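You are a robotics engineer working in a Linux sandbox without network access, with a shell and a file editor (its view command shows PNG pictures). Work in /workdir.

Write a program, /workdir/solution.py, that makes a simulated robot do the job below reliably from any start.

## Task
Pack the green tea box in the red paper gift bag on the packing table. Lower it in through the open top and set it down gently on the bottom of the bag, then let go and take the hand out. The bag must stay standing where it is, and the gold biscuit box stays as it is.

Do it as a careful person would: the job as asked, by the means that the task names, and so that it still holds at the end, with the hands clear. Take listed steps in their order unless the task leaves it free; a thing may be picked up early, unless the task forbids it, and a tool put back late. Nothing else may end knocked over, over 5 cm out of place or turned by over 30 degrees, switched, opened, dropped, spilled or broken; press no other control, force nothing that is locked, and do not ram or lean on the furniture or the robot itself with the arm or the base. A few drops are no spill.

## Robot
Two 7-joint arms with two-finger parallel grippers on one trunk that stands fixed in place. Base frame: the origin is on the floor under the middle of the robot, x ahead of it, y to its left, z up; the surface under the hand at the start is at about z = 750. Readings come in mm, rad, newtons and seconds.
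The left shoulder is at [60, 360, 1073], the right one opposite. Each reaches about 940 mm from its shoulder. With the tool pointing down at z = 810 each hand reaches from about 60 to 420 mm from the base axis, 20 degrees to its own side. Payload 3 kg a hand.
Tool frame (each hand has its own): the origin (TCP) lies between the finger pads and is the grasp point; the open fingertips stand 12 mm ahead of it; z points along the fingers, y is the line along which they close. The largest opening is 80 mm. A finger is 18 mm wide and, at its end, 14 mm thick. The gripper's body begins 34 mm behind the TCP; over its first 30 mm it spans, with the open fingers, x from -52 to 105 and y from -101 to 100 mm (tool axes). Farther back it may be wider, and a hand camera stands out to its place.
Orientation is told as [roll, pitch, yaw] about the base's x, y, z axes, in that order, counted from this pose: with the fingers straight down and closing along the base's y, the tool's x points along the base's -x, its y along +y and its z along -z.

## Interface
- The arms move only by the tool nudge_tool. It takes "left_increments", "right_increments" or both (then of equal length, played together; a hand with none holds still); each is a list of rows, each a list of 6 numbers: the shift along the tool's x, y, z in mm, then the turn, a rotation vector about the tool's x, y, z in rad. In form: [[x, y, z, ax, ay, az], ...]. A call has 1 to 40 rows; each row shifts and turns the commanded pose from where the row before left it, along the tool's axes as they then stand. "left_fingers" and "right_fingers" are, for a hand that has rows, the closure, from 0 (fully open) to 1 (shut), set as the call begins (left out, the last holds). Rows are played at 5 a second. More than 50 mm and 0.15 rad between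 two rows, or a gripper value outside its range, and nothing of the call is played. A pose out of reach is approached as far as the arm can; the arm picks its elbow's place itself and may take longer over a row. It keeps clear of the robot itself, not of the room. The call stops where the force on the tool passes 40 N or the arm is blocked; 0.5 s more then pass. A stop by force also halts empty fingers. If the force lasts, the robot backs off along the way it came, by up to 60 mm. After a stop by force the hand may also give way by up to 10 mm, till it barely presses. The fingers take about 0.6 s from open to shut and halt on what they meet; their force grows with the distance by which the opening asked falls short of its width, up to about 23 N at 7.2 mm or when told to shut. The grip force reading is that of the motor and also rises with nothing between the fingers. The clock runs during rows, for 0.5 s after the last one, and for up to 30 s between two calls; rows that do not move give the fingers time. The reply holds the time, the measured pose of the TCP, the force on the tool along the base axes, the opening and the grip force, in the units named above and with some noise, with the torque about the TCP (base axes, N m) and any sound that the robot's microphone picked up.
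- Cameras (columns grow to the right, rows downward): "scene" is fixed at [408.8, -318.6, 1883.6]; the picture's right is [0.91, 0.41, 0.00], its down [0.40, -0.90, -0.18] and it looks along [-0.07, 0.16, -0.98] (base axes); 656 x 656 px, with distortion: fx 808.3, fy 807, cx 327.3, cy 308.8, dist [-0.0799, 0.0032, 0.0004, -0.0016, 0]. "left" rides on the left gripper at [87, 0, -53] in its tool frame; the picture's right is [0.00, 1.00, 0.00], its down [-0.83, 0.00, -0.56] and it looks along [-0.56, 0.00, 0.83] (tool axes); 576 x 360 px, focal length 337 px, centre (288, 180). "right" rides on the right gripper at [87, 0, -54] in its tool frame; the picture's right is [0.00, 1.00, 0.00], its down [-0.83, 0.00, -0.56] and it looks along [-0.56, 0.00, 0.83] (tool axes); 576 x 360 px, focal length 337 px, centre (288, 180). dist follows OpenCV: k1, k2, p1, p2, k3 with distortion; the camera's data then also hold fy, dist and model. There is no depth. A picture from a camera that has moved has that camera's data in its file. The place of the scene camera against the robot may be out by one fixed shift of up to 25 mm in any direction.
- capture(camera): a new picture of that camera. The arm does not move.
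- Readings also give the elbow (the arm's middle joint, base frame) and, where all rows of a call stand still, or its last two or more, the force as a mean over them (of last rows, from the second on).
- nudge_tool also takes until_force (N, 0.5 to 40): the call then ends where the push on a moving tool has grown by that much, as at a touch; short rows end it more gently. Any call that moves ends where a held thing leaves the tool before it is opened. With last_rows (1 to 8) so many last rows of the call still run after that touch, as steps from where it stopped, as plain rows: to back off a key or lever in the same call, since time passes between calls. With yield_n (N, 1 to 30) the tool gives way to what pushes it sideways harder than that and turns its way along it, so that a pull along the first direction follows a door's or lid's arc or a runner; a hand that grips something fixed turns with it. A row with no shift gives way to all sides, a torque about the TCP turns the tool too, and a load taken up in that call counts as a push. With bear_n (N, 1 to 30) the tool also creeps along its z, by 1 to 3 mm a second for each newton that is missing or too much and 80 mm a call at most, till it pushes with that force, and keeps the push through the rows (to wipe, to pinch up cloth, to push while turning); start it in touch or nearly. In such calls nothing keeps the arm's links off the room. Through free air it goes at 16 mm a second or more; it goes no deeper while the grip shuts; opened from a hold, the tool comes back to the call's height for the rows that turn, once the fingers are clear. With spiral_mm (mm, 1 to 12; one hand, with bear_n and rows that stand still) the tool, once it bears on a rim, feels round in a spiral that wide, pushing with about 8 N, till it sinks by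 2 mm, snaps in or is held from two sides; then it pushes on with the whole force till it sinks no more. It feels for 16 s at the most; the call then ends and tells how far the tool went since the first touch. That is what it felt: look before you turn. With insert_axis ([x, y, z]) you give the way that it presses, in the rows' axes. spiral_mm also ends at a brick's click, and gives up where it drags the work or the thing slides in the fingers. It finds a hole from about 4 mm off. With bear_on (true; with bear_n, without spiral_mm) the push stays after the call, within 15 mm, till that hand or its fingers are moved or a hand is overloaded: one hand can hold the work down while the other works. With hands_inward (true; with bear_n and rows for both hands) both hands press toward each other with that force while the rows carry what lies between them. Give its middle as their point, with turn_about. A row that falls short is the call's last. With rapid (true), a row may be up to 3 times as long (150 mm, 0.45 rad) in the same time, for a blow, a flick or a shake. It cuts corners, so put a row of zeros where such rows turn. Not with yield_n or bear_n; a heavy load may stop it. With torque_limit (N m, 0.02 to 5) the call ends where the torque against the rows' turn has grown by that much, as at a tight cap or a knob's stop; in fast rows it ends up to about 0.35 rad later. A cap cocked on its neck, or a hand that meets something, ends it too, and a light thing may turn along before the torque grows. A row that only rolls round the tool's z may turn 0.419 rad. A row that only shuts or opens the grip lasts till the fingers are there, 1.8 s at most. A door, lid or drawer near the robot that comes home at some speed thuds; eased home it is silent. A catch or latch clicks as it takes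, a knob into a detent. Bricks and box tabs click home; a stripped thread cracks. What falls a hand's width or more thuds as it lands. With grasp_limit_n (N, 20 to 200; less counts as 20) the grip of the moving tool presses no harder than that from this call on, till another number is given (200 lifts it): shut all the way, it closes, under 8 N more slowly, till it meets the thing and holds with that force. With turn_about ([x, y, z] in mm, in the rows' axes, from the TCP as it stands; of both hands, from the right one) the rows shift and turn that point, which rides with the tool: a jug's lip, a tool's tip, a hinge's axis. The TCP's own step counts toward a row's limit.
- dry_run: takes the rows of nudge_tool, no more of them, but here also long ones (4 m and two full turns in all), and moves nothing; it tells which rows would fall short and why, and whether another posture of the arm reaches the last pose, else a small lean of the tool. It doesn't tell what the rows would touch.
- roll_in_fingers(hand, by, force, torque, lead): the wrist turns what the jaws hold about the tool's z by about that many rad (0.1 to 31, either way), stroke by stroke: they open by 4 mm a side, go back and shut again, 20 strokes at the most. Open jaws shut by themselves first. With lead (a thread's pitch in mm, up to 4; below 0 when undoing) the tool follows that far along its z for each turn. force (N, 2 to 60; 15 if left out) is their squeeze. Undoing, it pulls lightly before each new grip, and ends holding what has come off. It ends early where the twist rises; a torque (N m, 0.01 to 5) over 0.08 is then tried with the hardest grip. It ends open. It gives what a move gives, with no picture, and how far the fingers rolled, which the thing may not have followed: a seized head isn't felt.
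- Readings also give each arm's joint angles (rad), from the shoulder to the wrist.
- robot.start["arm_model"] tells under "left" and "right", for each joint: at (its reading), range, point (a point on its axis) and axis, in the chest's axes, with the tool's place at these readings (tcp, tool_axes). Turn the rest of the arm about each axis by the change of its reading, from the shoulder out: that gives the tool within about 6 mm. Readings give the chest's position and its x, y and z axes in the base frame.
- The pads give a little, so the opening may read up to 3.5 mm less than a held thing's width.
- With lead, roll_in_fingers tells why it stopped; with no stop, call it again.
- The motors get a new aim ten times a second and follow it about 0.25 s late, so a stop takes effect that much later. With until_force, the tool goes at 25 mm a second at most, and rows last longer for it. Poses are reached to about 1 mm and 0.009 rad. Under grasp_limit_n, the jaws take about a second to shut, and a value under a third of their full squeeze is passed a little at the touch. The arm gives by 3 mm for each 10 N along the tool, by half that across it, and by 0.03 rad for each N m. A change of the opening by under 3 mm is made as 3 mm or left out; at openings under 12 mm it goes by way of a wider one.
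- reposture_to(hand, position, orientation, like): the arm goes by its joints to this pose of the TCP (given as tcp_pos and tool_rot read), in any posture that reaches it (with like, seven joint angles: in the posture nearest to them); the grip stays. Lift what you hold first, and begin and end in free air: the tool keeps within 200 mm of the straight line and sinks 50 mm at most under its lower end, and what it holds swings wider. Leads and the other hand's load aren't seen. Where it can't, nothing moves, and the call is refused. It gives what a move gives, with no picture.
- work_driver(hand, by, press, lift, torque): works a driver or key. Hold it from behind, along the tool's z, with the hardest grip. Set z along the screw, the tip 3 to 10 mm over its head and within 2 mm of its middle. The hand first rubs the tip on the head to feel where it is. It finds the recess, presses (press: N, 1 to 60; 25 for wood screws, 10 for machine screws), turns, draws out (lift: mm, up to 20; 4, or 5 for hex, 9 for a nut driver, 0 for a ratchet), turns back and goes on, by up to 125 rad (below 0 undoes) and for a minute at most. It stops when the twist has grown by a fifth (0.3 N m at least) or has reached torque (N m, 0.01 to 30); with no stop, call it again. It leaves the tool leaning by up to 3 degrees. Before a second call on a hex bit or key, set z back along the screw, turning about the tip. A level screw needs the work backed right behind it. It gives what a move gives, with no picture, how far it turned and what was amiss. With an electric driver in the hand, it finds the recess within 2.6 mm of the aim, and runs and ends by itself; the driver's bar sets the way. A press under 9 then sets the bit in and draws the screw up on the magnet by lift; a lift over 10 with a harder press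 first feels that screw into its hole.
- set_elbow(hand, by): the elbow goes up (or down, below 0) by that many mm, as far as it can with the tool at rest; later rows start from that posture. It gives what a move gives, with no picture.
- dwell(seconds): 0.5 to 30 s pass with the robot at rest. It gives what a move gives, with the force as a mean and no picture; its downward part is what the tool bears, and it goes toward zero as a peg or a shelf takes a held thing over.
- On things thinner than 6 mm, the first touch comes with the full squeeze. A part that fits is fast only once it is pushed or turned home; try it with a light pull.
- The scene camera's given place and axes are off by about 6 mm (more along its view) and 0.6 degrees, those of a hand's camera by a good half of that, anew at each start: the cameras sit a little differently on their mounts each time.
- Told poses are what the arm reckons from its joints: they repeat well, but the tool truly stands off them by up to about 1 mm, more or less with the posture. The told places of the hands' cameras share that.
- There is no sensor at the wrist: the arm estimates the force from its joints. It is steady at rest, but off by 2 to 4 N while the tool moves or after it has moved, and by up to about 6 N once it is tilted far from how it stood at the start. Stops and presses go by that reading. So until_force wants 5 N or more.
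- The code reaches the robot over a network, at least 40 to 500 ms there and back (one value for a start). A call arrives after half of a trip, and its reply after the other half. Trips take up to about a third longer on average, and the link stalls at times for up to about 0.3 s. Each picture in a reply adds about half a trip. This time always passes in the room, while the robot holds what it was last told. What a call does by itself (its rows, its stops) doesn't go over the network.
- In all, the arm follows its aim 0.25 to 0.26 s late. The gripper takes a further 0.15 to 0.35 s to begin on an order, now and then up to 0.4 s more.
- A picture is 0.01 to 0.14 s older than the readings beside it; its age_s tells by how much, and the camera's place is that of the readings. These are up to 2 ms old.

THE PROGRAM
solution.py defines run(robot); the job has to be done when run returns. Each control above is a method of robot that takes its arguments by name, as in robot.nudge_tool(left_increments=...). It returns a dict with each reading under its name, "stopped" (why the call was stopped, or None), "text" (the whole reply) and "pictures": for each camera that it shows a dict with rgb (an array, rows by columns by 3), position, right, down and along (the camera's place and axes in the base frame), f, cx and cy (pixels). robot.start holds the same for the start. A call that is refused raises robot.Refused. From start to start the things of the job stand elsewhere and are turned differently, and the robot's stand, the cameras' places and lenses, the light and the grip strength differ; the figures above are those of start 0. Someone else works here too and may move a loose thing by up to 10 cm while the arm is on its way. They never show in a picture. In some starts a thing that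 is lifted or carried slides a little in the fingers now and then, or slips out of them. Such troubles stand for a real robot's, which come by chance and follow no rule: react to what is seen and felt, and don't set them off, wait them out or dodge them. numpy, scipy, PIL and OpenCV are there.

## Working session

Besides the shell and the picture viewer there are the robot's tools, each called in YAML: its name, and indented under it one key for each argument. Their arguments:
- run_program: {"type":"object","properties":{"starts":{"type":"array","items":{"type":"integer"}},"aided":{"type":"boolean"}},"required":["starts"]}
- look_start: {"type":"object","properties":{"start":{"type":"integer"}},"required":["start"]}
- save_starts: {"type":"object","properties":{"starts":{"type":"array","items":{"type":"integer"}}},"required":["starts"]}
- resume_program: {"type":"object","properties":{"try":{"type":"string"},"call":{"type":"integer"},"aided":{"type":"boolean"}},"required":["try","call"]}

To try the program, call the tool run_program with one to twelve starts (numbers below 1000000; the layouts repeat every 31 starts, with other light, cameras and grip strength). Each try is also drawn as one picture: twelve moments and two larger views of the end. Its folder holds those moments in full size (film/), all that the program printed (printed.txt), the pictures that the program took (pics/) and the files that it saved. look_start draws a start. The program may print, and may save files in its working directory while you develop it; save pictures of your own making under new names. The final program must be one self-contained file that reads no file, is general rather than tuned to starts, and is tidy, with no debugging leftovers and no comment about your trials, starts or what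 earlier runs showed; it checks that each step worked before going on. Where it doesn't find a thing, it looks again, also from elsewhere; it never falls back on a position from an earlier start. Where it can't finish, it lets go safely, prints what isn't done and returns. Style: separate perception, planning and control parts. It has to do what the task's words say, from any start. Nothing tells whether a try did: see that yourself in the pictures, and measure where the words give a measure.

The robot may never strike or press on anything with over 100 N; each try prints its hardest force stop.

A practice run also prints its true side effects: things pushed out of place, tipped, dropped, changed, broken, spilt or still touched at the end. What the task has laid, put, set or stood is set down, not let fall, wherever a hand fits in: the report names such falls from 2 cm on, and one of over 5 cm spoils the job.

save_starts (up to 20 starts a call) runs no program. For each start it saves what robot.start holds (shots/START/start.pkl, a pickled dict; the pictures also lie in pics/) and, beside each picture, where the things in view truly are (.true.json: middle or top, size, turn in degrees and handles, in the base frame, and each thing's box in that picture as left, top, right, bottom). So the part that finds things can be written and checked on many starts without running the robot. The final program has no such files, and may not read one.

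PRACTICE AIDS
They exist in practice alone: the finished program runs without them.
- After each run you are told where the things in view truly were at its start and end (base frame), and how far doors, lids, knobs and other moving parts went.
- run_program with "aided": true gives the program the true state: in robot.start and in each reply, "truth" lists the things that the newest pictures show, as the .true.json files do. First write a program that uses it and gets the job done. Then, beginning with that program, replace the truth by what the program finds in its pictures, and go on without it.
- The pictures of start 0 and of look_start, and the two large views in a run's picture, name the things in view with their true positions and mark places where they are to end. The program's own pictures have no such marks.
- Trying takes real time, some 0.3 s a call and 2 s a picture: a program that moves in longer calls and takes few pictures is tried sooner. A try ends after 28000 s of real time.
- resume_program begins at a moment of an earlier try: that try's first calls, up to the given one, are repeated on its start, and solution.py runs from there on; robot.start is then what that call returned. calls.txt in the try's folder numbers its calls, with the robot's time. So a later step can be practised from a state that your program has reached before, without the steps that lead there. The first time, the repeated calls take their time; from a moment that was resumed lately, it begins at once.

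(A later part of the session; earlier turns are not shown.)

```bash
cd /workdir; ls; ls dev; wc -l src/*.py; cat src/0_head.py
```

```text
dev
pics
runs
shots
solution.py
src
start0
build.sh
cases.py
col.py
cord.py
e_wrap.py
ed.py
fake.py
fing.py
fing2.py
fing3.py
lay.py
lay_0.pkl
lay_1.pkl
lay_10.pkl
lay_11.pkl
lay_12.pkl
lay_13.pkl
lay_14.pkl
lay_15.pkl
lay_16.pkl
lay_17.pkl
lay_18.pkl
lay_19.pkl
lay_2.pkl
lay_20.pkl
lay_21.pkl
lay_22.pkl
lay_23.pkl
lay_24.pkl
lay_25.pkl
lay_26.pkl
lay_27.pkl
lay_28.pkl
lay_29.pkl
lay_3.pkl
lay_30.pkl
lay_31.pkl
lay_32.pkl
lay_33.pkl
lay_34.pkl
lay_35.pkl
lay_36.pkl
lay_37.pkl
lay_38.pkl
lay_39.pkl
lay_4.pkl
lay_5.pkl
lay_6.pkl
lay_7.pkl
lay_8.pkl
lay_9.pkl
lg.sh
lib0.py
m.png
m2.png
m_left.png
m_right.png
m_scene.png
many.sh
mont.py
ov.py
ov2.py
ov3.py
ovh.py
par.sh
sheet.py
sol.py
sol_a.py
sol_b.py
sol_base.py
sol_c.py
sol_v8_tested.py
src_v1
src_v2
src_v3
src_v4
src_v5
src_v6
src_v7
src_v8
src_v9
story.py
t_back.py
t_bagtrack.py
t_box.py
t_cl.py
t_clut.py
t_fall.py
t_fit.py
t_flat.py
t_gap.py
t_gl.py
t_gloss.py
t_green.py
t_held.py
t_hov.py
t_l1.py
t_margin.py
t_mc.py
t_pk.py
t_plan.py
t_prof.py
t_rim.py
t_rough.py
t_start.py
t_top.py
t_way.py
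t_why.py
tail.py
tail_drag.py
tail_drop.py
tail_flat.py
tail_shelf.py
tail_slip.py
tail_x.py
tr.py
tri.py
  195 src/0_head.py
  396 src/1_perception.py
  711 src/2_planning.py
  134 src/3_control.py
  347 src/4_job.py
 1783 total
"""Pack the green tea box in the red paper gift bag.

The hand with its camera is as wide as the bag's mouth, and the bag is deeper than the hand is long.
So the box is gripped near one upper corner with the hand leaning towards its camera: the lean keeps
the forearm above the rim and lets the hand enter one side after the other. It goes in beside the
cord handle, which hangs into the middle of the bag.

Lengths are in mm, angles in rad, places in the base frame. The parts: shapes, perception, planning,
control, and the job itself.
"""
from copy import copy
from dataclasses import dataclass, replace
from functools import cached_property
from itertools import accumulate, islice, product, tee

import cv2
import numpy as np
from scipy.ndimage import map_coordinates
from scipy.optimize import least_squares
from scipy.spatial.distance import cdist
from scipy.spatial.transform import Rotation

# ======================================================================================================
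# Shapes
# ======================================================================================================

HANDS = ("left", "right")
UP = np.array([0.0, 0.0, 1.0])
TABLE_Z = 750.0
RIM_Z = TABLE_Z + 296.0     # where the pale lining meets the red edge
BAG_SIZE = (368.0, 166.0, 305.0)

# Length, width and height of a box as it stands upright, lies on its narrow side or lies flat.
UPRIGHT, ON_SIDE, FLAT = (90.0, 45.0, 130.0), (130.0, 45.0, 90.0), (130.0, 90.0, 45.0)

# The rim from above, anticlockwise: x along the bag, y away from the robot. The ends are folded in.
HALF_RIM = np.array([[0, -73], [75, -70], [150, -68], [182, -69.5], [171.5, -35], [161, 0], [171.5, 35],
                     [182, 68.5], [150, 69.5], [75, 76], [0, 80.5]])
RIM_OUTLINE = np.vstack([HALF_RIM, HALF_RIM[-2:0:-1] * [-1, 1]])


def direction(angle):
    return np.array([np.cos(angle), np.sin(angle), 0.0])


def yaw_matrix(angle):
    cos, sin = np.cos(angle), np.sin(angle)
    return np.array([[cos, -sin, 0.0], [sin, cos, 0.0], [0.0, 0.0, 1.0]])


def turn_matrix(vector):
    return cv2.Rodrigues(np.asarray(vector, float))[0]


def turn_vector(matrix):
    return Rotation.from_matrix(matrix).as_rotvec()


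def azimuth(vector):
    return float(np.arctan2(vector[1], vector[0]))


def wrap(angle, period=2 * np.pi):
    return (angle + period / 2) % period - period / 2


def at_height(point, z):
    return np.array([point[0], point[1], z], float)


def flat_distance(a, b):
    return float(np.hypot(a[0] - b[0], a[1] - b[1]))


@dataclass(frozen=True, eq=False)
class Frame:
    """A measured tool pose; the columns of axes are the tool's x, y and z."""
    point: np.ndarray
    axes: np.ndarray


@dataclass(frozen=True, eq=False)
class Pose:
    """A tool pose, told by how it differs from one with the fingers straight down.

    heading is the azimuth of the side that carries the camera; lean tilts the wrist to that side, and
    roll tilts it to the right of that.
    """
    point: np.ndarray
    heading: float
    lean: float
    roll: float = 0.0

    @cached_property
    def axes(self):
        return yaw_matrix(self.heading) @ turn_matrix([0, self.lean, 0]) @ turn_matrix([np.pi + self.roll, 0, 0])

    @staticmethod
    def of(frame):
        heading, lean, roll = Rotation.from_matrix(frame.axes).as_euler("ZYX")
        return Pose(frame.point, heading, lean, wrap(roll - np.pi))

    def shifted(self, shift):
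        return replace(self, point=self.point + shift)

    def raised_to(self, z):
        return replace(self, point=at_height(self.point, z))

    def backed(self, distance):
        return self.shifted(-distance * self.axes[:, 2])

    def going_with(self, box, moved):
        """The pose that is to the moved box what this one is to the box."""
        turn = wrap(moved.yaw - box.yaw, np.pi)
        point = moved.centre + yaw_matrix(turn) @ (self.point - box.centre)
        return replace(self, point=point, heading=self.heading + turn)

    def towards(self, goal, share, swing):
        """That share of the way to the goal, on which the heading turns by swing in all."""
        return Pose(self.point + share * (goal.point - self.point), self.heading + share * swing,
                    self.lean + share * (goal.lean - self.lean), self.roll + share * (goal.roll - self.roll))

    def steps_to(self, goal, shift, turn):
        """Even steps to the goal, none longer than shift and turn; the heading takes the short way."""
        swing = wrap(goal.heading - self.heading)
        angle = np.linalg.norm([swing, goal.lean - self.lean, goal.roll - self.roll])
        count = max(1, int(np.ceil(max(np.linalg.norm(goal.point - self.point) / shift, angle / turn))))
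        return [self.towards(goal, share, swing) for share in np.arange(1, count + 1) / count]


@dataclass(frozen=True, eq=False)
class Block:
    """A cuboid; the columns of axes run along its length, width and height."""
    centre: np.ndarray
    axes: np.ndarray
    size: tuple

    SIGNS = np.array(list(product((-0.5, 0.5), repeat=3)))

    @staticmethod
    def resting(place, yaw, size):
        return Block(at_height(place, TABLE_Z + size[2] / 2), yaw_matrix(yaw), size)

    @property
    def yaw(self):
        return azimuth(self.axes[:, 0])

    @property
    def corners(self):
        return self.centre + (self.SIGNS * self.size) @ self.axes.T

    def distance(self, points):
        """Signed distance of points from the surface."""
        beyond = np.abs((points - self.centre) @ self.axes) - np.array(self.size) / 2
        return np.linalg.norm(np.maximum(beyond, 0), axis=-1) + np.minimum(beyond.max(axis=-1), 0)

    def seen_from(self, tool):
        """The same cuboid in the frame of a tool."""
        return Block((self.centre - tool.point) @ tool.axes, tool.axes.T @ self.axes, self.size)

    def carried_by(self, tool):
        """The inverse of seen_from."""
        return Block(tool.point + tool.axes @ self.centre, tool.axes @ self.axes, self.size)


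@dataclass(frozen=True, eq=False)
class Bag:
    """The standing bag: the middle of its rim and the direction of its length."""
    centre: np.ndarray
    yaw: float

    def point(self, along, across, height):
        return at_height(self.centre, TABLE_Z) + yaw_matrix(self.yaw) @ [along, across, height]

    @property
    def rim(self):
        return self.centre + RIM_OUTLINE @ yaw_matrix(self.yaw)[:, :2].T

    @property
    def rim_points(self):
        return np.linspace(self.rim, np.roll(self.rim, -1, axis=0), 8, endpoint=False).reshape(-1, 3)

    @property
    def block(self):
        return Block.resting(self.centre, self.yaw, BAG_SIZE)

    def holds(self, box):
        return self.block.distance(box.centre) < -20.0


def displacement(thing, other, radius):
    """How far the ends of a box or bag of that half length lie from those of the other."""
    return flat_distance(thing.centre, other.centre) + radius * abs(wrap(thing.yaw - other.yaw, np.pi))
```

```bash
cd /workdir; sed -n 1,420p src/2_planning.py
```

```text
# ======================================================================================================
# Planning
# ======================================================================================================

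FULL_OPENING = 80.0
CAMERA_IN_TOOL = np.array([87.0, 0.0, -54.0])
CAMERA_SLANT = np.radians(34.2)     # between the hand camera's view and the fingers
LOOK_AHEAD = np.radians(8.5)        # the middle of the picture's free part lies this far above its centre
TRAVEL_Z = RIM_Z + 45.0             # the lowest point of hand and load stays above this on the way
FLOORS = (TABLE_Z + 20.0, TABLE_Z + 150.0, TRAVEL_Z)    # a load goes no higher than it has to
PARKING_Z, PARKING_RADIUS = RIM_Z + 280.0, 320.0        # of an idle hand, from its shoulder
PILLAR_SIZE = (150.0, 150.0, 480.0)                     # what of an arm stays round its shoulder in any posture
STAND_OFF = 85.0                    # from where a grasp is checked, along the fingers
RELEASE_OPENING = 56.0
AMPLE = 12.0                        # the room left to things that are not to be touched
MARGINS = ((AMPLE, 6.0), (1.0,), (-8.0,))               # less will do where things stand too close for more

PACKING_LEAN = np.radians(22.0)
PACKING_OFFSET, PACKING_DEPTH = 28.0, 9.0     # the grip's place: behind the box's middle, below its top
ENTRY_ALONG = 56.0                            # the hand passes between the cord handle and the bag's end

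# A box that is lost on the way up comes down about where the leaning fingers point, and tumbles on from there.
FALL_BEHIND, FALL_ROOMS = 110.0, (150.0, 90.0)

# The way in: the TCP's place across the bag, its height, and how much of an eased lean may still be left.
# The box enters in the middle, the hand steps back to let the camera in, then forward for its rear housing.
ENTRY = ((-28, 460, 1.0), (-28, 370, 0.8), (-28, 310, 0.45), (-51, 292, 0), (-51, 268, 0), (-39, 248, 0), (-39, 225, 0),
         (-43, 180, 0))

# Tipping a flat box up: one fingertip hooks behind it while the other presses on its top. Each row holds the
# box's turn, the hook's shift outward and upward from its circle round the front edge, and the hand's roll.
HOOK = np.array([0.0, -40.0, 12.0])
HOOK_BEARING, HOOK_RADIUS, PIVOT_AHEAD = np.radians(19.8), 95.7, 50.0
TIPPING = ((0, -13, 5, -9), (0, 0, 5, -9), (0, 0, -8.5, -9), (0, 0, -8.5, -9), (12, 0, -8.5, 3), (24, 0, -8, 15),
           (36, 0, -5, 27), (48, 0, -1, 35), (60, 0, 0, 36), (72, 0, 2, 36), (86, 0, 6, 36))

# Dragging a box under the fingertips: they lean, so as to bear on it with an edge, and turn it only along a wide bend.
FINGERTIP = np.array([9.0, 7.0, 12.0])
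DRAG_OPENINGS, DRAG_BEND = (64.0, 30.0), 120.0

# Spheres (x, y, z, radius) in the tool's frame: palm, rear housing, camera, flange and wrist; then one finger.
HAND_SPHERES = np.array([*([0, y, z, 26] for y in (-76, -38, 0, 38, 76) for z in (-61, -88)),
                         [-40, 0, -65, 23], [92.5, 0, -68, 18.5], [55, 0, -85, 12],
                         [0, 70, -133, 27], [0, -70, -133, 27],
                         [0, 0, -140, 46], [0, 0, -190, 50], [0, 0, -240, 50]], float)
FINGER_SPHERES = np.array([*([x, 7, z, 7] for x in (-3, 3) for z in (4, -7)),
                           [0, 11, -19, 10], [0, 15, -31, 11]], float)
BOX_EDGES = np.array([p for p in product(np.linspace(-0.5, 0.5, 5), repeat=3) if np.sum(np.abs(p) == 0.5) > 1])


@dataclass
class Scene:
    bag: Bag = None
    tea: Block = None
    gold: Block = None
    clutter: Clutter = None

    @property
    def bystanders(self):
        """What no part of the robot may touch while it handles the tea box."""
        return [thing for thing in (self.bag and self.bag.block, self.gold, self.clutter) if thing]

    @property
    def everything(self):
        return self.bystanders + [self.tea] * bool(self.tea)


def as_spheres(points):
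    return np.column_stack([points, np.zeros(len(points))])


def edge_spheres(box):
    return as_spheres(box.centre + (BOX_EDGES * box.size) @ box.axes.T)


def hand_spheres(pose, opening):
    finger = FINGER_SPHERES + [0, opening / 2, 0, 0]
    spheres = np.vstack([HAND_SPHERES, finger, finger * [1, -1, 1, 1]])
    return np.column_stack([pose.point + spheres[:, :3] @ pose.axes.T, spheres[:, 3]])


def lowest(spheres):
    return np.min(spheres[:, 2] - spheres[:, 3])


def gap_to(spheres, obstacles):
    return min((np.min(obstacle.distance(spheres[:, :3]) - spheres[:, 3]) for obstacle in obstacles), default=np.inf)


def gap_between(spheres, others):
    return np.min(cdist(spheres[:, :3], others[:, :3]) - spheres[:, 3:] - others[:, 3])


def first_of(plans):
    return next(filter(None, plans), None)


# ---- One arm -----------------------------------------------------------------------------------------

class Chain:
    """The kinematics of one arm."""

    def __init__(self, hand, model, chest, joints, tool):
        self.hand, self.tool = hand, Frame(np.zeros(3), np.eye(3))
        self.outward = 1.0 if hand == "left" else -1.0
        self.rest = np.array(model["at"], float)
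        self.points = chest.point + np.array(model["point"]) @ chest.axes.T
        self.axes = np.array(model["axis"]) @ chest.axes.T
        self.axes /= np.linalg.norm(self.axes, axis=1, keepdims=True)
        self.low, self.high = (np.array(model["range"]) + [0.15, -0.15]).T
        self.middle = (self.low + self.high) / 2
        self.low[[3, 5]] = 0.62, 0.2        # a straight elbow or wrist can't follow a line
        self.pillars = [Block.resting(self.shoulder * [1, side, 1], 0.0, PILLAR_SIZE) for side in (1, -1)]
        self.twists = np.zeros((len(self.rest), 4, 4))
        self.twists[:, :3, :3] = np.cross(np.eye(3), self.axes[:, None])
        self.twists[:, :3, 3] = np.cross(self.points, self.axes)
        moved = self.forward(joints)[2]
        self.tool = Frame((tool.point - moved.point) @ moved.axes, moved.axes.T @ tool.axes)
        points, _, stretched = self.forward(np.where(np.arange(len(joints)) == 3, self.low, joints))
        self.span = np.linalg.norm(points[5] - self.shoulder)
        self.wrist = (points[5] - stretched.point) @ stretched.axes

    @property
    def shoulder(self):
        return self.points[0]

    def forward(self, joints):
        """The points and axes of the joints, and the tool's frame."""
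        angles = (joints - self.rest)[:, None, None]
        turns = np.eye(4) + np.sin(angles) * self.twists + (1 - np.cos(angles)) * (self.twists @ self.twists)
        links = np.array(list(accumulate(turns, np.matmul)))
        turned, shifts = links[:, :3, :3], links[:, :3, 3]
        return ((turned @ self.points[..., None])[..., 0] + shifts, (turned @ self.axes[..., None])[..., 0],
                Frame(turned[-1] @ self.tool.point + shifts[-1], turned[-1] @ self.tool.axes))

    def is_too_far(self, pose):
        """Whether the wrist would have to be farther from the shoulder than the arm is long."""
        x, y, z = (self.shoulder - pose.point) @ pose.axes
        return np.hypot(np.hypot(x, y) - np.hypot(*self.wrist[:2]), z - self.wrist[2]) > self.span + 3.0

    def track(self, joints, pose, length=500.0):
        """The nearest joints that give the pose, or None."""
        for _ in range(10):
            points, axes, tool = self.forward(joints)
            turn = cv2.Rodrigues(pose.axes @ tool.axes.T)[0][:, 0]
            error = np.concatenate([(pose.point - tool.point) / length, turn])
            if np.linalg.norm(error) < 2e-3:
                return joints
            jacobian = np.hstack([np.cross(axes, tool.point - points) / length, axes]).T
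            joints = joints + jacobian.T @ np.linalg.solve(jacobian @ jacobian.T + 1e-4 * np.eye(6), error)
        return None

    def link_spheres(self, joints):
        points, axes, _ = self.forward(joints)
        wrist, bulge = points[5], -78 * self.outward * axes[5]
        upper_arm = np.linspace(points[0], points[2], 4)[1:]
        forearm = np.linspace(points[3], wrist, 5)[:-1] + np.outer([0, 0.2, 0.6, 0.9], bulge)
        centres = np.vstack([upper_arm, forearm, wrist, wrist + bulge / 2, wrist + bulge])
        return np.column_stack([centres, [70] * 3 + [70, 60, 45, 42] + [52] * 3])


@dataclass(frozen=True, eq=False)
class Stance:
    """An arm's state: where it is, how far its fingers are open and what they hold, in the tool's frame."""
    chain: Chain
    pose: Pose
    joints: np.ndarray
    opening: float = FULL_OPENING
    load: Block = None

    def tool_spheres(self, pose):
        """Hand and load, were the hand in that pose."""
        hand = hand_spheres(pose, self.opening)
        return np.vstack([hand, edge_spheres(self.load.carried_by(pose))]) if self.load else hand

    @cached_property
    def spheres(self):
        return np.vstack([self.tool_spheres(self.pose), self.chain.link_spheres(self.joints)])

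    @property
    def room_to_pillars(self):
        """What is left over the room that hand and wrist need from them."""
        hand, wrist = self.spheres[:len(HAND_SPHERES)], self.spheres[-3:]
        return min(gap_to(hand, self.chain.pillars) - 50.0, gap_to(wrist, self.chain.pillars) - 10.0)

    def above(self, pose, floor=TRAVEL_Z):
        """That pose, raised as far as hand and load need to be above the floor."""
        return pose.shifted(max(floor - lowest(self.tool_spheres(pose)), 0) * UP)


@dataclass
class Motion:
    start: Stance
    waypoints: list
    stances: list     # close together along the way

    @property
    def hand(self):
        return self.start.chain.hand

    @property
    def end(self):
        return self.stances[-1]

    @property
    def spheres(self):
        return np.vstack([stance.spheres for stance in self.stances])

    def keeps_clear(self, obstacles, margin):
        """Whether it stays that far from each obstacle, or draws away from one that it begins nearer to."""
        for obstacle in obstacles:
            at_start = gap_to(self.start.spheres, [obstacle]) - 1.0
            for stance in self.stances:
                gone = flat_distance(stance.pose.point, self.start.pose.point)
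                if gap_to(stance.spheres, [obstacle]) < min(margin, at_start + 0.1 * gone):
                    return False
        return (lowest(self.spheres) > TABLE_Z - 10.0
                and min(stance.room_to_pillars for stance in self.stances) > min(0.0, self.start.room_to_pillars - 1.0))


def follow(stance, waypoints):
    """The motion along the waypoints, or None if the arm can't make it."""
    if any(map(stance.chain.is_too_far, waypoints)):
        return None
    low, high = np.minimum(stance.chain.low, stance.joints - 0.02), np.maximum(stance.chain.high, stance.joints + 0.02)
    stances = [stance]
    for waypoint in waypoints:
        for pose in stances[-1].pose.steps_to(waypoint, 25.0 if stance.load else 50.0, 0.25):
            joints = stance.chain.track(stances[-1].joints, pose)
            if joints is None or np.any((joints < low) | (joints > high)):
                return None
            stances.append(replace(stance, pose=pose, joints=joints))
    return Motion(stance, list(waypoints), stances[1:])


def repostured(stance, swivel):
    """The same pose, reached from the arm's plainest posture with the upper arm turned by swivel; or None."""
    chain = stance.chain
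    bearing = azimuth(stance.pose.point - chain.shoulder)
    joints = np.array([bearing - swivel, 0.0, swivel, 1.6, 0.0, 1.5, chain.middle[6]])
    motion = follow(replace(stance, pose=Pose.of(chain.forward(joints)[2]), joints=joints), [stance.pose])
    return motion and motion.end


# ---- Free motions ------------------------------------------------------------------------------------

def plan_travel(stance, goal, obstacles, margin=AMPLE, floor=TRAVEL_Z):
    """Up to the floor, over and down to the goal, turning whichever way round the wrist allows."""
    start, end = stance.above(stance.pose, floor), stance.above(goal, floor)
    if stance.chain.is_too_far(goal) or stance.chain.is_too_far(end):
        return None
    short = wrap(end.heading - start.heading)
    inward = at_height(stance.chain.shoulder - (start.point + end.point) / 2, 0)
    swings = [short] + [short - np.copysign(2 * np.pi, short)] * (floor >= TRAVEL_Z)
    for detour, swing in product((0.0, 0.2, -0.3), swings):
        over = [start.towards(end, share, swing).shifted(np.sin(np.pi * share) * detour * inward)
                for share in np.linspace(0, 1, 7)]
        motion = follow(stance, [stance.above(pose, floor) for pose in over] + [goal])
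        if motion and motion.keeps_clear(obstacles, margin):
            return motion
    return None


def can_leave(stance, way, obstacles, margin):
    """Whether the arm can go that way and then straight up."""
    motion = follow(stance, way + [stance.above(way[-1])])
    return bool(motion) and motion.keeps_clear(obstacles, margin)


def plan_stroke(stance, way, obstacles, margin):
    """The motion along that way, if it keeps clear and the arm can rise from its end."""
    motion = follow(stance, way)
    clear = motion and motion.keeps_clear(obstacles, margin) and can_leave(motion.end, way[-1:], obstacles, margin)
    return motion if clear else None


def plan_lift(stance, obstacles):
    """Take hand and load up over the bag's height, drifting away from whatever stands close."""
    def crowding(motion):
        gaps = np.array([gap_to(passing.spheres, obstacles) for passing in motion.stances])
        return np.sum(np.maximum(25.0 - gaps, 0) ** 2) + flat_distance(stance.pose.point, motion.end.pose.point)

    drifts = [np.zeros(3)] + [25.0 * direction(stance.pose.heading + k * np.pi / 4) for k in range(8)]
    raised = (stance.pose.shifted(drift + 60 * UP) for drift in drifts)
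    motions = (follow(stance, [pose, stance.above(pose)]) for pose in raised)
    return min(filter(None, motions), key=crowding, default=None)


def look_pose(target, heading, distance, slant):
    """The pose whose camera sees the target from that distance, and that far from straight above on its own side."""
    pose = Pose(target + distance * (np.cos(slant) * UP + np.sin(slant) * direction(heading)),
                heading, slant - CAMERA_SLANT + LOOK_AHEAD)
    return pose.shifted(-pose.axes @ CAMERA_IN_TOOL)


def plan_look(stances, target, headings, distance, obstacles):
    """A motion to see the target from as nearly above as an arm can; earlier stances are preferred."""
    for slants, stance in product(((0, -12, 12), (-24, 24, -36, 36)), stances):
        near_first = sorted(headings, key=lambda heading: abs(wrap(heading - stance.pose.heading)))
        for slant, heading in product(np.radians(slants), near_first):
            goal = stance.above(look_pose(target, heading, distance, slant), TRAVEL_Z + 30)
            motion = plan_travel(stance, goal, obstacles)
            if motion:
                return motion
    return None


def plan_giving_way(idle, busy, swept, obstacles, margin):
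    """The shortest motion that takes the idle arm out of the space that the busy one is going to sweep.

    The hand ends high and near its own shoulder, where no furniture stands; it rises last if the busy arm is above it.
    """
    shoulder = at_height(idle.chain.shoulder, PARKING_Z)
    bearing, needed = azimuth(idle.pose.point - shoulder), min(margin, gap_between(idle.spheres, busy.spheres)) - 10
    for swing, turn in product(idle.chain.outward * np.radians(np.arange(0, 130, 10)), (0.0, 1.0, -1.0)):
        pose = Pose(shoulder + PARKING_RADIUS * direction(bearing + swing), idle.pose.heading + swing + turn, 0.0)
        if gap_between(idle.tool_spheres(pose), swept) < margin + 30:
            continue
        for z in (PARKING_Z, idle.above(pose.raised_to(TRAVEL_Z)).point[2]):
            away = plan_travel(idle, pose.raised_to(z), obstacles)
            motion = away and follow(idle, away.waypoints + [pose])
            if (motion and gap_between(motion.end.spheres, swept) > margin
                    and gap_between(motion.spheres, busy.spheres) > needed):
                return motion
    return None


# ---- Picking up and putting down ---------------------------------------------------------------------

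@dataclass(frozen=True, eq=False)
class Grip:
    """How the fingers take a resting box across its width."""
    heading: float      # about the box's length, one way or the other
    lean: float
    offset: float       # of the TCP from the box's middle, away from the camera
    depth: float        # of the TCP below the box's top
    opening: float

    def on(self, box):
        heading = self.heading + wrap(box.yaw - self.heading, np.pi)
        top = box.centre + box.size[2] / 2 * UP
        return Pose(top - self.offset * direction(heading) - self.depth * UP, heading, self.lean)


@dataclass
class Pick:
    grip: Grip
    approach: Motion
    descent: Motion
    loaded: Stance


def hand_sweep(pose, opening):
    """The space that the open hand needs between a pose and its stand-off."""
    return np.vstack([hand_spheres(pose.backed(back), opening) for back in np.linspace(0, STAND_OFF, 7)])


def hand_fits(grip, scene, margin):
    spheres = hand_sweep(grip.on(scene.tea), grip.opening)
    return gap_to(spheres, scene.bystanders) > margin and gap_to(spheres, [scene.tea]) > 2.0


def plan_pick(stance, grip, scene, margin):
    if not hand_fits(grip, scene, margin):
        return None
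    pose = grip.on(scene.tea)
    approach = plan_travel(replace(stance, opening=grip.opening), pose.backed(STAND_OFF), scene.everything, margin)
    descent = approach and follow(approach.end, [pose])
    if not descent or not descent.keeps_clear(scene.bystanders, margin):
        return None
    loaded = replace(descent.end, opening=scene.tea.size[1], load=scene.tea.seen_from(pose))
    return Pick(grip, approach, descent, loaded)


def resting_pose(pose, load):
    """That pose at the height at which the load touches the table."""
    return pose.shifted((TABLE_Z - load.carried_by(pose).corners[:, 2].min()) * UP)


def level_lean(pose, load):
    """The lean nearest to the pose's at which the load stands level."""
    height_axis = load.carried_by(pose).axes[:, 2]
    return pose.lean - wrap(np.arctan2(height_axis @ direction(pose.heading), height_axis[2]), np.pi / 2)


def as_resting(box):
    """A level box with its sides named as it rests."""
    upward = int(np.argmax(np.abs(box.axes[2])))
    length, width = sorted(set(range(3)) - {upward}, key=lambda axis: -box.size[axis])
    size = tuple(box.size[axis] for axis in (length, width, upward))
    return Block.resting(box.centre, azimuth(box.axes[:, length]), size)


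def has_room_to_put(pose, load, obstacles, margin):
    resting = resting_pose(pose, load)
    spheres = np.vstack([hand_sweep(resting, RELEASE_OPENING), edge_spheres(load.carried_by(resting))])
    return gap_to(spheres, obstacles) > margin


def plan_put(stance, pose, obstacles, margin, floor):
    """Carry the load to just above where it rests with the hand in that pose."""
    if not has_room_to_put(pose, stance.load, obstacles, margin):
        return None
    resting = resting_pose(pose, stance.load)
    motion = plan_travel(stance, resting.shifted(15 * UP), obstacles, margin, floor)
    freed = motion and replace(motion.end, opening=RELEASE_OPENING, load=None)
    return motion if freed and can_leave(freed, [resting, resting.backed(STAND_OFF)], obstacles, margin) else None


# ---- Into the bag ------------------------------------------------------------------------------------

@dataclass(frozen=True, eq=False)
class Entry:
    """One of the ways into the bag."""
    side: int           # towards which end
    twist: float        # turns the camera towards the bag's middle
    ease: float         # less lean above the bag, where the arm reaches less far

    def waypoints(self, bag, lean=PACKING_LEAN):
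        heading = bag.yaw + np.pi / 2 + self.side * self.twist
```

```bash
cd /workdir; sed -n 420,800p src/2_planning.py
```

```text
        heading = bag.yaw + np.pi / 2 + self.side * self.twist
        return [Pose(bag.point(self.side * ENTRY_ALONG, across - 60 * np.sin(self.ease * share), height),
                     heading, lean - self.ease * share) for across, height, share in ENTRY]


@dataclass
class Packing:
    entry: Entry
    carry: Motion
    descent: Motion
    rim_gap: float      # between wrist and rim when the box stands on the bottom


def plan_packing(stance, scene):
    """Carry the held box over the bag and lower it to the bottom, by the plainest way that leaves the wrist room."""
    rim, packings = as_spheres(scene.bag.rim_points + 4 * UP), []
    for ease, twist in product(np.radians([0, 10, 20]), np.radians([5, 13])):
        for entry in (Entry(side, twist, ease) for side in (1, -1)):
            waypoints = entry.waypoints(scene.bag)
            carry = plan_travel(stance, waypoints[0], scene.bystanders)
            descent = carry and follow(carry.end, waypoints[1:] + [resting_pose(waypoints[-1], stance.load)])
            if descent:
                rim_gap = gap_between(stance.chain.link_spheres(descent.end.joints), rim)
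                packings.append(Packing(entry, carry, descent, rim_gap))
        if any(packing.rim_gap > -4.0 for packing in packings):
            break
    usable = [packing for packing in packings if packing.rim_gap > -10.0]
    return max(usable, key=lambda packing: packing.rim_gap, default=None)


def packing_grips(box):
    return [Grip(box.yaw + flip, PACKING_LEAN, PACKING_OFFSET, PACKING_DEPTH, opening)
            for opening, flip in product((70.0, 54.0), (0.0, np.pi))]


def room_to_fall(grip, scene):
    """The bare table round the spot where the box would come down if that grip lost it on the way up."""
    spot = at_height(scene.tea.centre, TABLE_Z) - FALL_BEHIND * direction(grip.on(scene.tea).heading)
    return gap_to(as_spheres([spot]), scene.bystanders)


def packing_hands(stances, scene):
    """The hands that could lower the box into the bag from one of these stances."""
    box = Block.resting(np.zeros(2), 0.0, UPRIGHT)
    load = box.seen_from(packing_grips(box)[0].on(box))
    return [hand for hand in HANDS if any(plan_packing(replace(stance, opening=UPRIGHT[1], load=load), scene)
                                          for stance in stances if stance.chain.hand == hand)]


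# ---- The next step -----------------------------------------------------------------------------------

@dataclass
class Pack:
    """Take the upright box into the bag."""
    pick: Pick
    lift: Motion


@dataclass
class Move:
    """Take the box and put it down elsewhere or another way up."""
    pick: Pick
    carry: Motion


@dataclass
class Tip:
    """Turn the flat box, which is too wide to grip, onto its side."""
    approach: Motion
    stroke: Motion
    after: Block


@dataclass
class Drag:
    """Slide the box over the table under the fingertips."""
    approach: Motion
    stroke: Motion
    after: Block


def shifting_grips(box):
    """Grips for taking the box elsewhere as it is, the plainest first, each with the lean at which it is let go."""
    leans, offsets = (0, -20, 20, -35, 35, -50), (0, 18, -18, 35, -35)
    holds = sorted(product(leans, offsets), key=lambda hold: abs(hold[0]) + abs(hold[1]))
    return [(Grip(box.yaw + flip, np.radians(lean), offset, depth, opening), np.radians(lean))
            for (opening, depth), (lean, offset), flip in product(((70.0, 14.0), (54.0, 9.0)), holds, (0.0, np.pi))]


def standing_grips(box):
    """Grips near one end of a box on its side, each with the lean at which the box then stands upright."""
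    return [(Grip(box.yaw + flip, lean, -np.sign(lean) * 45.0, 22.0, opening), lean - np.sign(lean) * np.pi / 2)
            for opening, lean, flip in product((70.0, 56.0), np.radians([-45, -55, -35, 35]), (0.0, np.pi))]


def tipping_way(box, outward, side):
    pivot = at_height(box.centre, TABLE_Z) + PIVOT_AHEAD * direction(outward)
    way = []
    for turn, ahead, higher, roll in TIPPING:
        bearing = HOOK_BEARING + np.radians(turn)
        hook = (pivot + (ahead - HOOK_RADIUS * np.cos(bearing)) * direction(outward)
                + (higher + HOOK_RADIUS * np.sin(bearing)) * UP)
        pose = Pose(hook, outward + side * np.pi / 2, 0.0, side * np.radians(roll))
        way.append(pose.shifted(-pose.axes @ (HOOK * [1, side, 1])))
    return way


def pressing_poses(box, opening):
    """Poses in which both fingertips touch the box's top, the most central and upright first."""
    spots = [box.axes @ [along, across, box.size[2] / 2] for along, across in product((0, 40, -40), (0, 22, -22))]
    for spot, lean, bearing in product(sorted(spots, key=np.linalg.norm), np.radians([15, -15, 30, -30, 45, -45]),
                                       np.radians(np.arange(90, 450, 30))):
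        pose = Pose(box.centre + spot, box.yaw + bearing, lean)
        tips = pose.point + np.outer([1, -1], (opening / 2 + FINGERTIP[1]) * pose.axes[:, 1])
        if np.all(box.distance(tips - 10 * UP) < -5.0):
            yield pose.shifted(-pose.axes @ (FINGERTIP * [np.sign(lean), 0, 1]))


def sliding_path(box, goal):
    turn = wrap(goal.yaw - box.yaw, np.pi)
    return [Block.resting(box.centre + share * (goal.centre - box.centre), box.yaw + share * turn, box.size)
            for share in np.linspace(0, 1, 9)]


def can_slide(box, goal, obstacles):
    """Whether the way is long enough for the turn, and leaves room or at least no less than there is."""
    if flat_distance(box.centre, goal.centre) < 20 + DRAG_BEND * abs(wrap(goal.yaw - box.yaw, np.pi)):
        return False
    gaps = (gap_to(edge_spheres(block), obstacles) for block in sliding_path(box, goal))
    needed = min(AMPLE / 2, next(gaps) - 1.0)
    return all(gap > needed for gap in gaps)


class StepPlanner:
    """Finds the step that takes the tea box on: from flat to its side, from there upright, from there into the bag.

    Where there is no room or no reach for that, the box is first shifted to a place that has both.
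    """

    def __init__(self, stances, packers, fall_room=None):
        self.stances, self.packers, self.fall_room = stances, packers, fall_room
        self.packing_stances = [stance for stance in stances if stance.chain.hand in packers]

    def next_step(self, scene, wary):
        """Ways that leave the box room to fall come first; if wary, it is even shifted for the sake of that room."""
        planners = [StepPlanner(self.stances, self.packers, room) for room in FALL_ROOMS] + [self]
        if scene.tea.size == FLAT:
            plans = [self.tipping, self.dragging]
        elif scene.tea.size == ON_SIDE:
            plans = [planner.standing_up for planner in planners] + [self.shifting, self.dragging]
        elif wary:
            plans = [plan for planner in planners for plan in (planner.packing, planner.shifting)]
        else:
            plans = [planner.packing for planner in planners] + [planner.shifting for planner in planners]
        return first_of(plan(scene, margin) for margins in MARGINS for plan in plans for margin in margins)

    def roomy_grips(self, scene, spare=0.0):
        """The grips for packing that leave the room to fall that is asked for, the widest and roomiest first."""
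        rooms = {grip: room_to_fall(grip, scene) for grip in packing_grips(scene.tea)}
        grips = [grip for grip in rooms if not self.fall_room or rooms[grip] > self.fall_room + spare]
        return sorted(grips, key=lambda grip: (-grip.opening, -rooms[grip]))

    def is_ready(self, scene):
        """Whether the box could be taken on from there with room to spare."""
        if scene.tea.size == ON_SIDE:
            return any(self.picks(standing_grips(scene.tea), scene, AMPLE + 5))
        return bool((self.packing if scene.tea.size == UPRIGHT else self.tipping)(scene, AMPLE + 5))

    @staticmethod
    def free_places(scene, size, stances):
        """Bare places for a box of that size within easy reach of those arms; near and roomy ones first."""
        places = level_grid(30.0, TABLE_Z).reshape(-1, 3)
        reach = cdist(places[:, :2], [stance.chain.shoulder[:2] for stance in stances])
        room = np.min([thing.distance(places) for thing in scene.bystanders], axis=0) - np.hypot(*size[:2]) / 2
        crowding = np.interp(room, (0.0, 60.0, 130.0), (270.0, 90.0, 0.0))
        cost = np.linalg.norm(places - scene.tea.centre, axis=1) + crowding
        usable = np.any((reach > 330) & (reach < 690), axis=1) & (room > 5.0)
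        return places[usable][np.argsort(cost[usable])]

    def packing(self, scene, margin):
        for stance, grip in product(self.packing_stances, self.roomy_grips(scene)):
            pick = plan_pick(stance, grip, scene, margin)
            lift = pick and plan_lift(pick.loaded, scene.bystanders)
            if lift and plan_packing(lift.end, scene):
                return Pack(pick, lift)
        return None

    def picks(self, grips, scene, margin):
        """The first few picks from each stance with those grips, each with its lean for letting go."""
        for stance in self.stances:
            picks = ((plan_pick(stance, grip, scene, margin), lean) for grip, lean in grips)
            yield from islice((pair for pair in picks if pair[0]), 2)

    def endings(self, loaded, lean, scene):
        """Poses at which the held box can be let go, each with the scene that it leaves."""
        size = as_resting(loaded.load.carried_by(replace(loaded.pose, lean=lean))).size
        places = self.free_places(scene, size, self.packing_stances)[:240 if self.fall_room else 60]
        for place, swing in product(places, np.radians([0, 45, -45, 90, -90])):
            pose = Pose(np.zeros(3), loaded.pose.heading + swing, lean)
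            pose = pose.shifted(place - at_height(loaded.load.carried_by(pose).centre, 0))
            after = replace(scene, tea=Block.resting(place, pose.heading, size))
            grips = self.roomy_grips(after, 15.0) if size == UPRIGHT else [grip for grip, _ in standing_grips(after.tea)]
            if (grips and (size != scene.tea.size or displacement(after.tea, scene.tea, 65.0) > 20.0)
                    and has_room_to_put(pose, loaded.load, scene.bystanders, AMPLE)
                    and any(hand_fits(grip, after, AMPLE + 5) for grip in grips)):
                yield pose, after

    def moving(self, grips, scene, margin):
        choices = ((pick, *ending) for pick, lean in self.picks(grips, scene, margin)
                   for ending in islice(self.endings(pick.loaded, lean, scene), 50))
        floors = FLOORS[:1] if self.fall_room else FLOORS
        for floor, same_choices in zip(floors, tee(choices, len(floors))):
            for pick, pose, after in same_choices:
                carry = plan_put(pick.loaded, pose, scene.bystanders, AMPLE, floor)
                if carry and self.is_ready(after):
                    return Move(pick, carry)
        return None

    def shifting(self, scene, margin):
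        return self.moving(shifting_grips(scene.tea), scene, margin)

    def standing_up(self, scene, margin):
        return self.moving(standing_grips(scene.tea), scene, margin)

    def stroking(self, way, opening, scene, margin):
        """The approach to a way of the open fingers and the stroke along it, or None."""
        stances = [replace(stance, opening=opening) for stance in self.stances
                   if not any(map(stance.chain.is_too_far, way))]
        if not stances or gap_to(np.vstack([hand_spheres(pose, opening) for pose in way]), scene.bystanders) < margin:
            return None
        for chain in dict.fromkeys(stance.chain for stance in stances):
            plainest = repostured(Stance(chain, way[0], chain.rest), 0.0)
            for stance in stances if plainest and follow(plainest, way[1:]) else ():
                approach = stance.chain is chain and plan_travel(stance, way[0], scene.everything, margin)
                stroke = approach and plan_stroke(approach.end, way[1:], scene.bystanders, margin)
                if stroke:
                    return approach, stroke
        return None

    def tipping(self, scene, margin):
        box = scene.tea
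        landings = {outward: Block.resting(box.centre + (PIVOT_AHEAD + 30) * direction(outward), box.yaw, ON_SIDE)
                    for outward in (box.yaw + np.pi / 2, box.yaw - np.pi / 2)}
        room = {outward: gap_to(edge_spheres(landed), scene.bystanders) for outward, landed in landings.items()}
        for outward, side in product(sorted(room, key=room.get, reverse=True), (1, -1)):
            way = tipping_way(box, outward, side)
            way = [way[0].shifted(STAND_OFF * UP), *way, way[-1].shifted(STAND_OFF * UP)]
            motions = room[outward] > max(margin, 1.0) and self.stroking(way, FULL_OPENING, scene, margin)
            if motions:
                return Tip(*motions, landings[outward])
        return None

    def drag_goals(self, scene):
        """Where the box could slide: to where it can be taken on, else one slide short of that, else to more room."""
        box, obstacles, direct, indirect = scene.tea, scene.bystanders, [], []
        places = self.free_places(scene, box.size, self.stances)[:150]
        for place, turn in product(places, np.radians([0, 30, -30, 60, -60, 89])):
            goal = Block.resting(place, box.yaw + turn, box.size)
            if can_slide(box, goal, obstacles):
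                direct.append(goal)
                if self.is_ready(replace(scene, tea=goal)):
                    yield goal
            else:
                indirect.append(goal)
        targets = list(islice((goal for goal in indirect if self.is_ready(replace(scene, tea=goal))), 6))
        stopovers = (goal for goal in direct if any(can_slide(goal, target, obstacles) for target in targets))
        yield from islice(stopovers, 20)
        rooms = {goal: gap_to(edge_spheres(goal), obstacles) for goal in [box] + direct}
        yield from sorted((goal for goal in direct if rooms[goal] > rooms[box] + 15), key=rooms.get, reverse=True)[:20]

    def dragging(self, scene, margin):
        presses = ((opening, pose) for opening in DRAG_OPENINGS for pose in pressing_poses(scene.tea, opening)
                   if not all(stance.chain.is_too_far(pose) for stance in self.stances)
                   and gap_to(hand_sweep(pose, opening), scene.bystanders) > margin)
        presses = list(islice(presses, 80))
        for goal in islice(self.drag_goals(scene), 40) if presses else ():
            for opening, pose in presses:
                way = [pose.going_with(scene.tea, box) for box in sliding_path(scene.tea, goal)]
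                way = [pose.backed(STAND_OFF), *way, way[-1].shifted(STAND_OFF * UP)]
                motions = self.stroking(way, opening, scene, margin)
                if motions:
                    return Drag(*motions, goal)
        return None


def poses_to_put_back(stance, taken_from, scene):
    """Where a held box can be let go: where it came from, or else at the nearest free places."""
    yield taken_from
    endings = StepPlanner([stance], [stance.chain.hand]).endings(stance, level_lean(taken_from, stance.load), scene)
    yield from (pose for pose, _ in islice(endings, 20))
```

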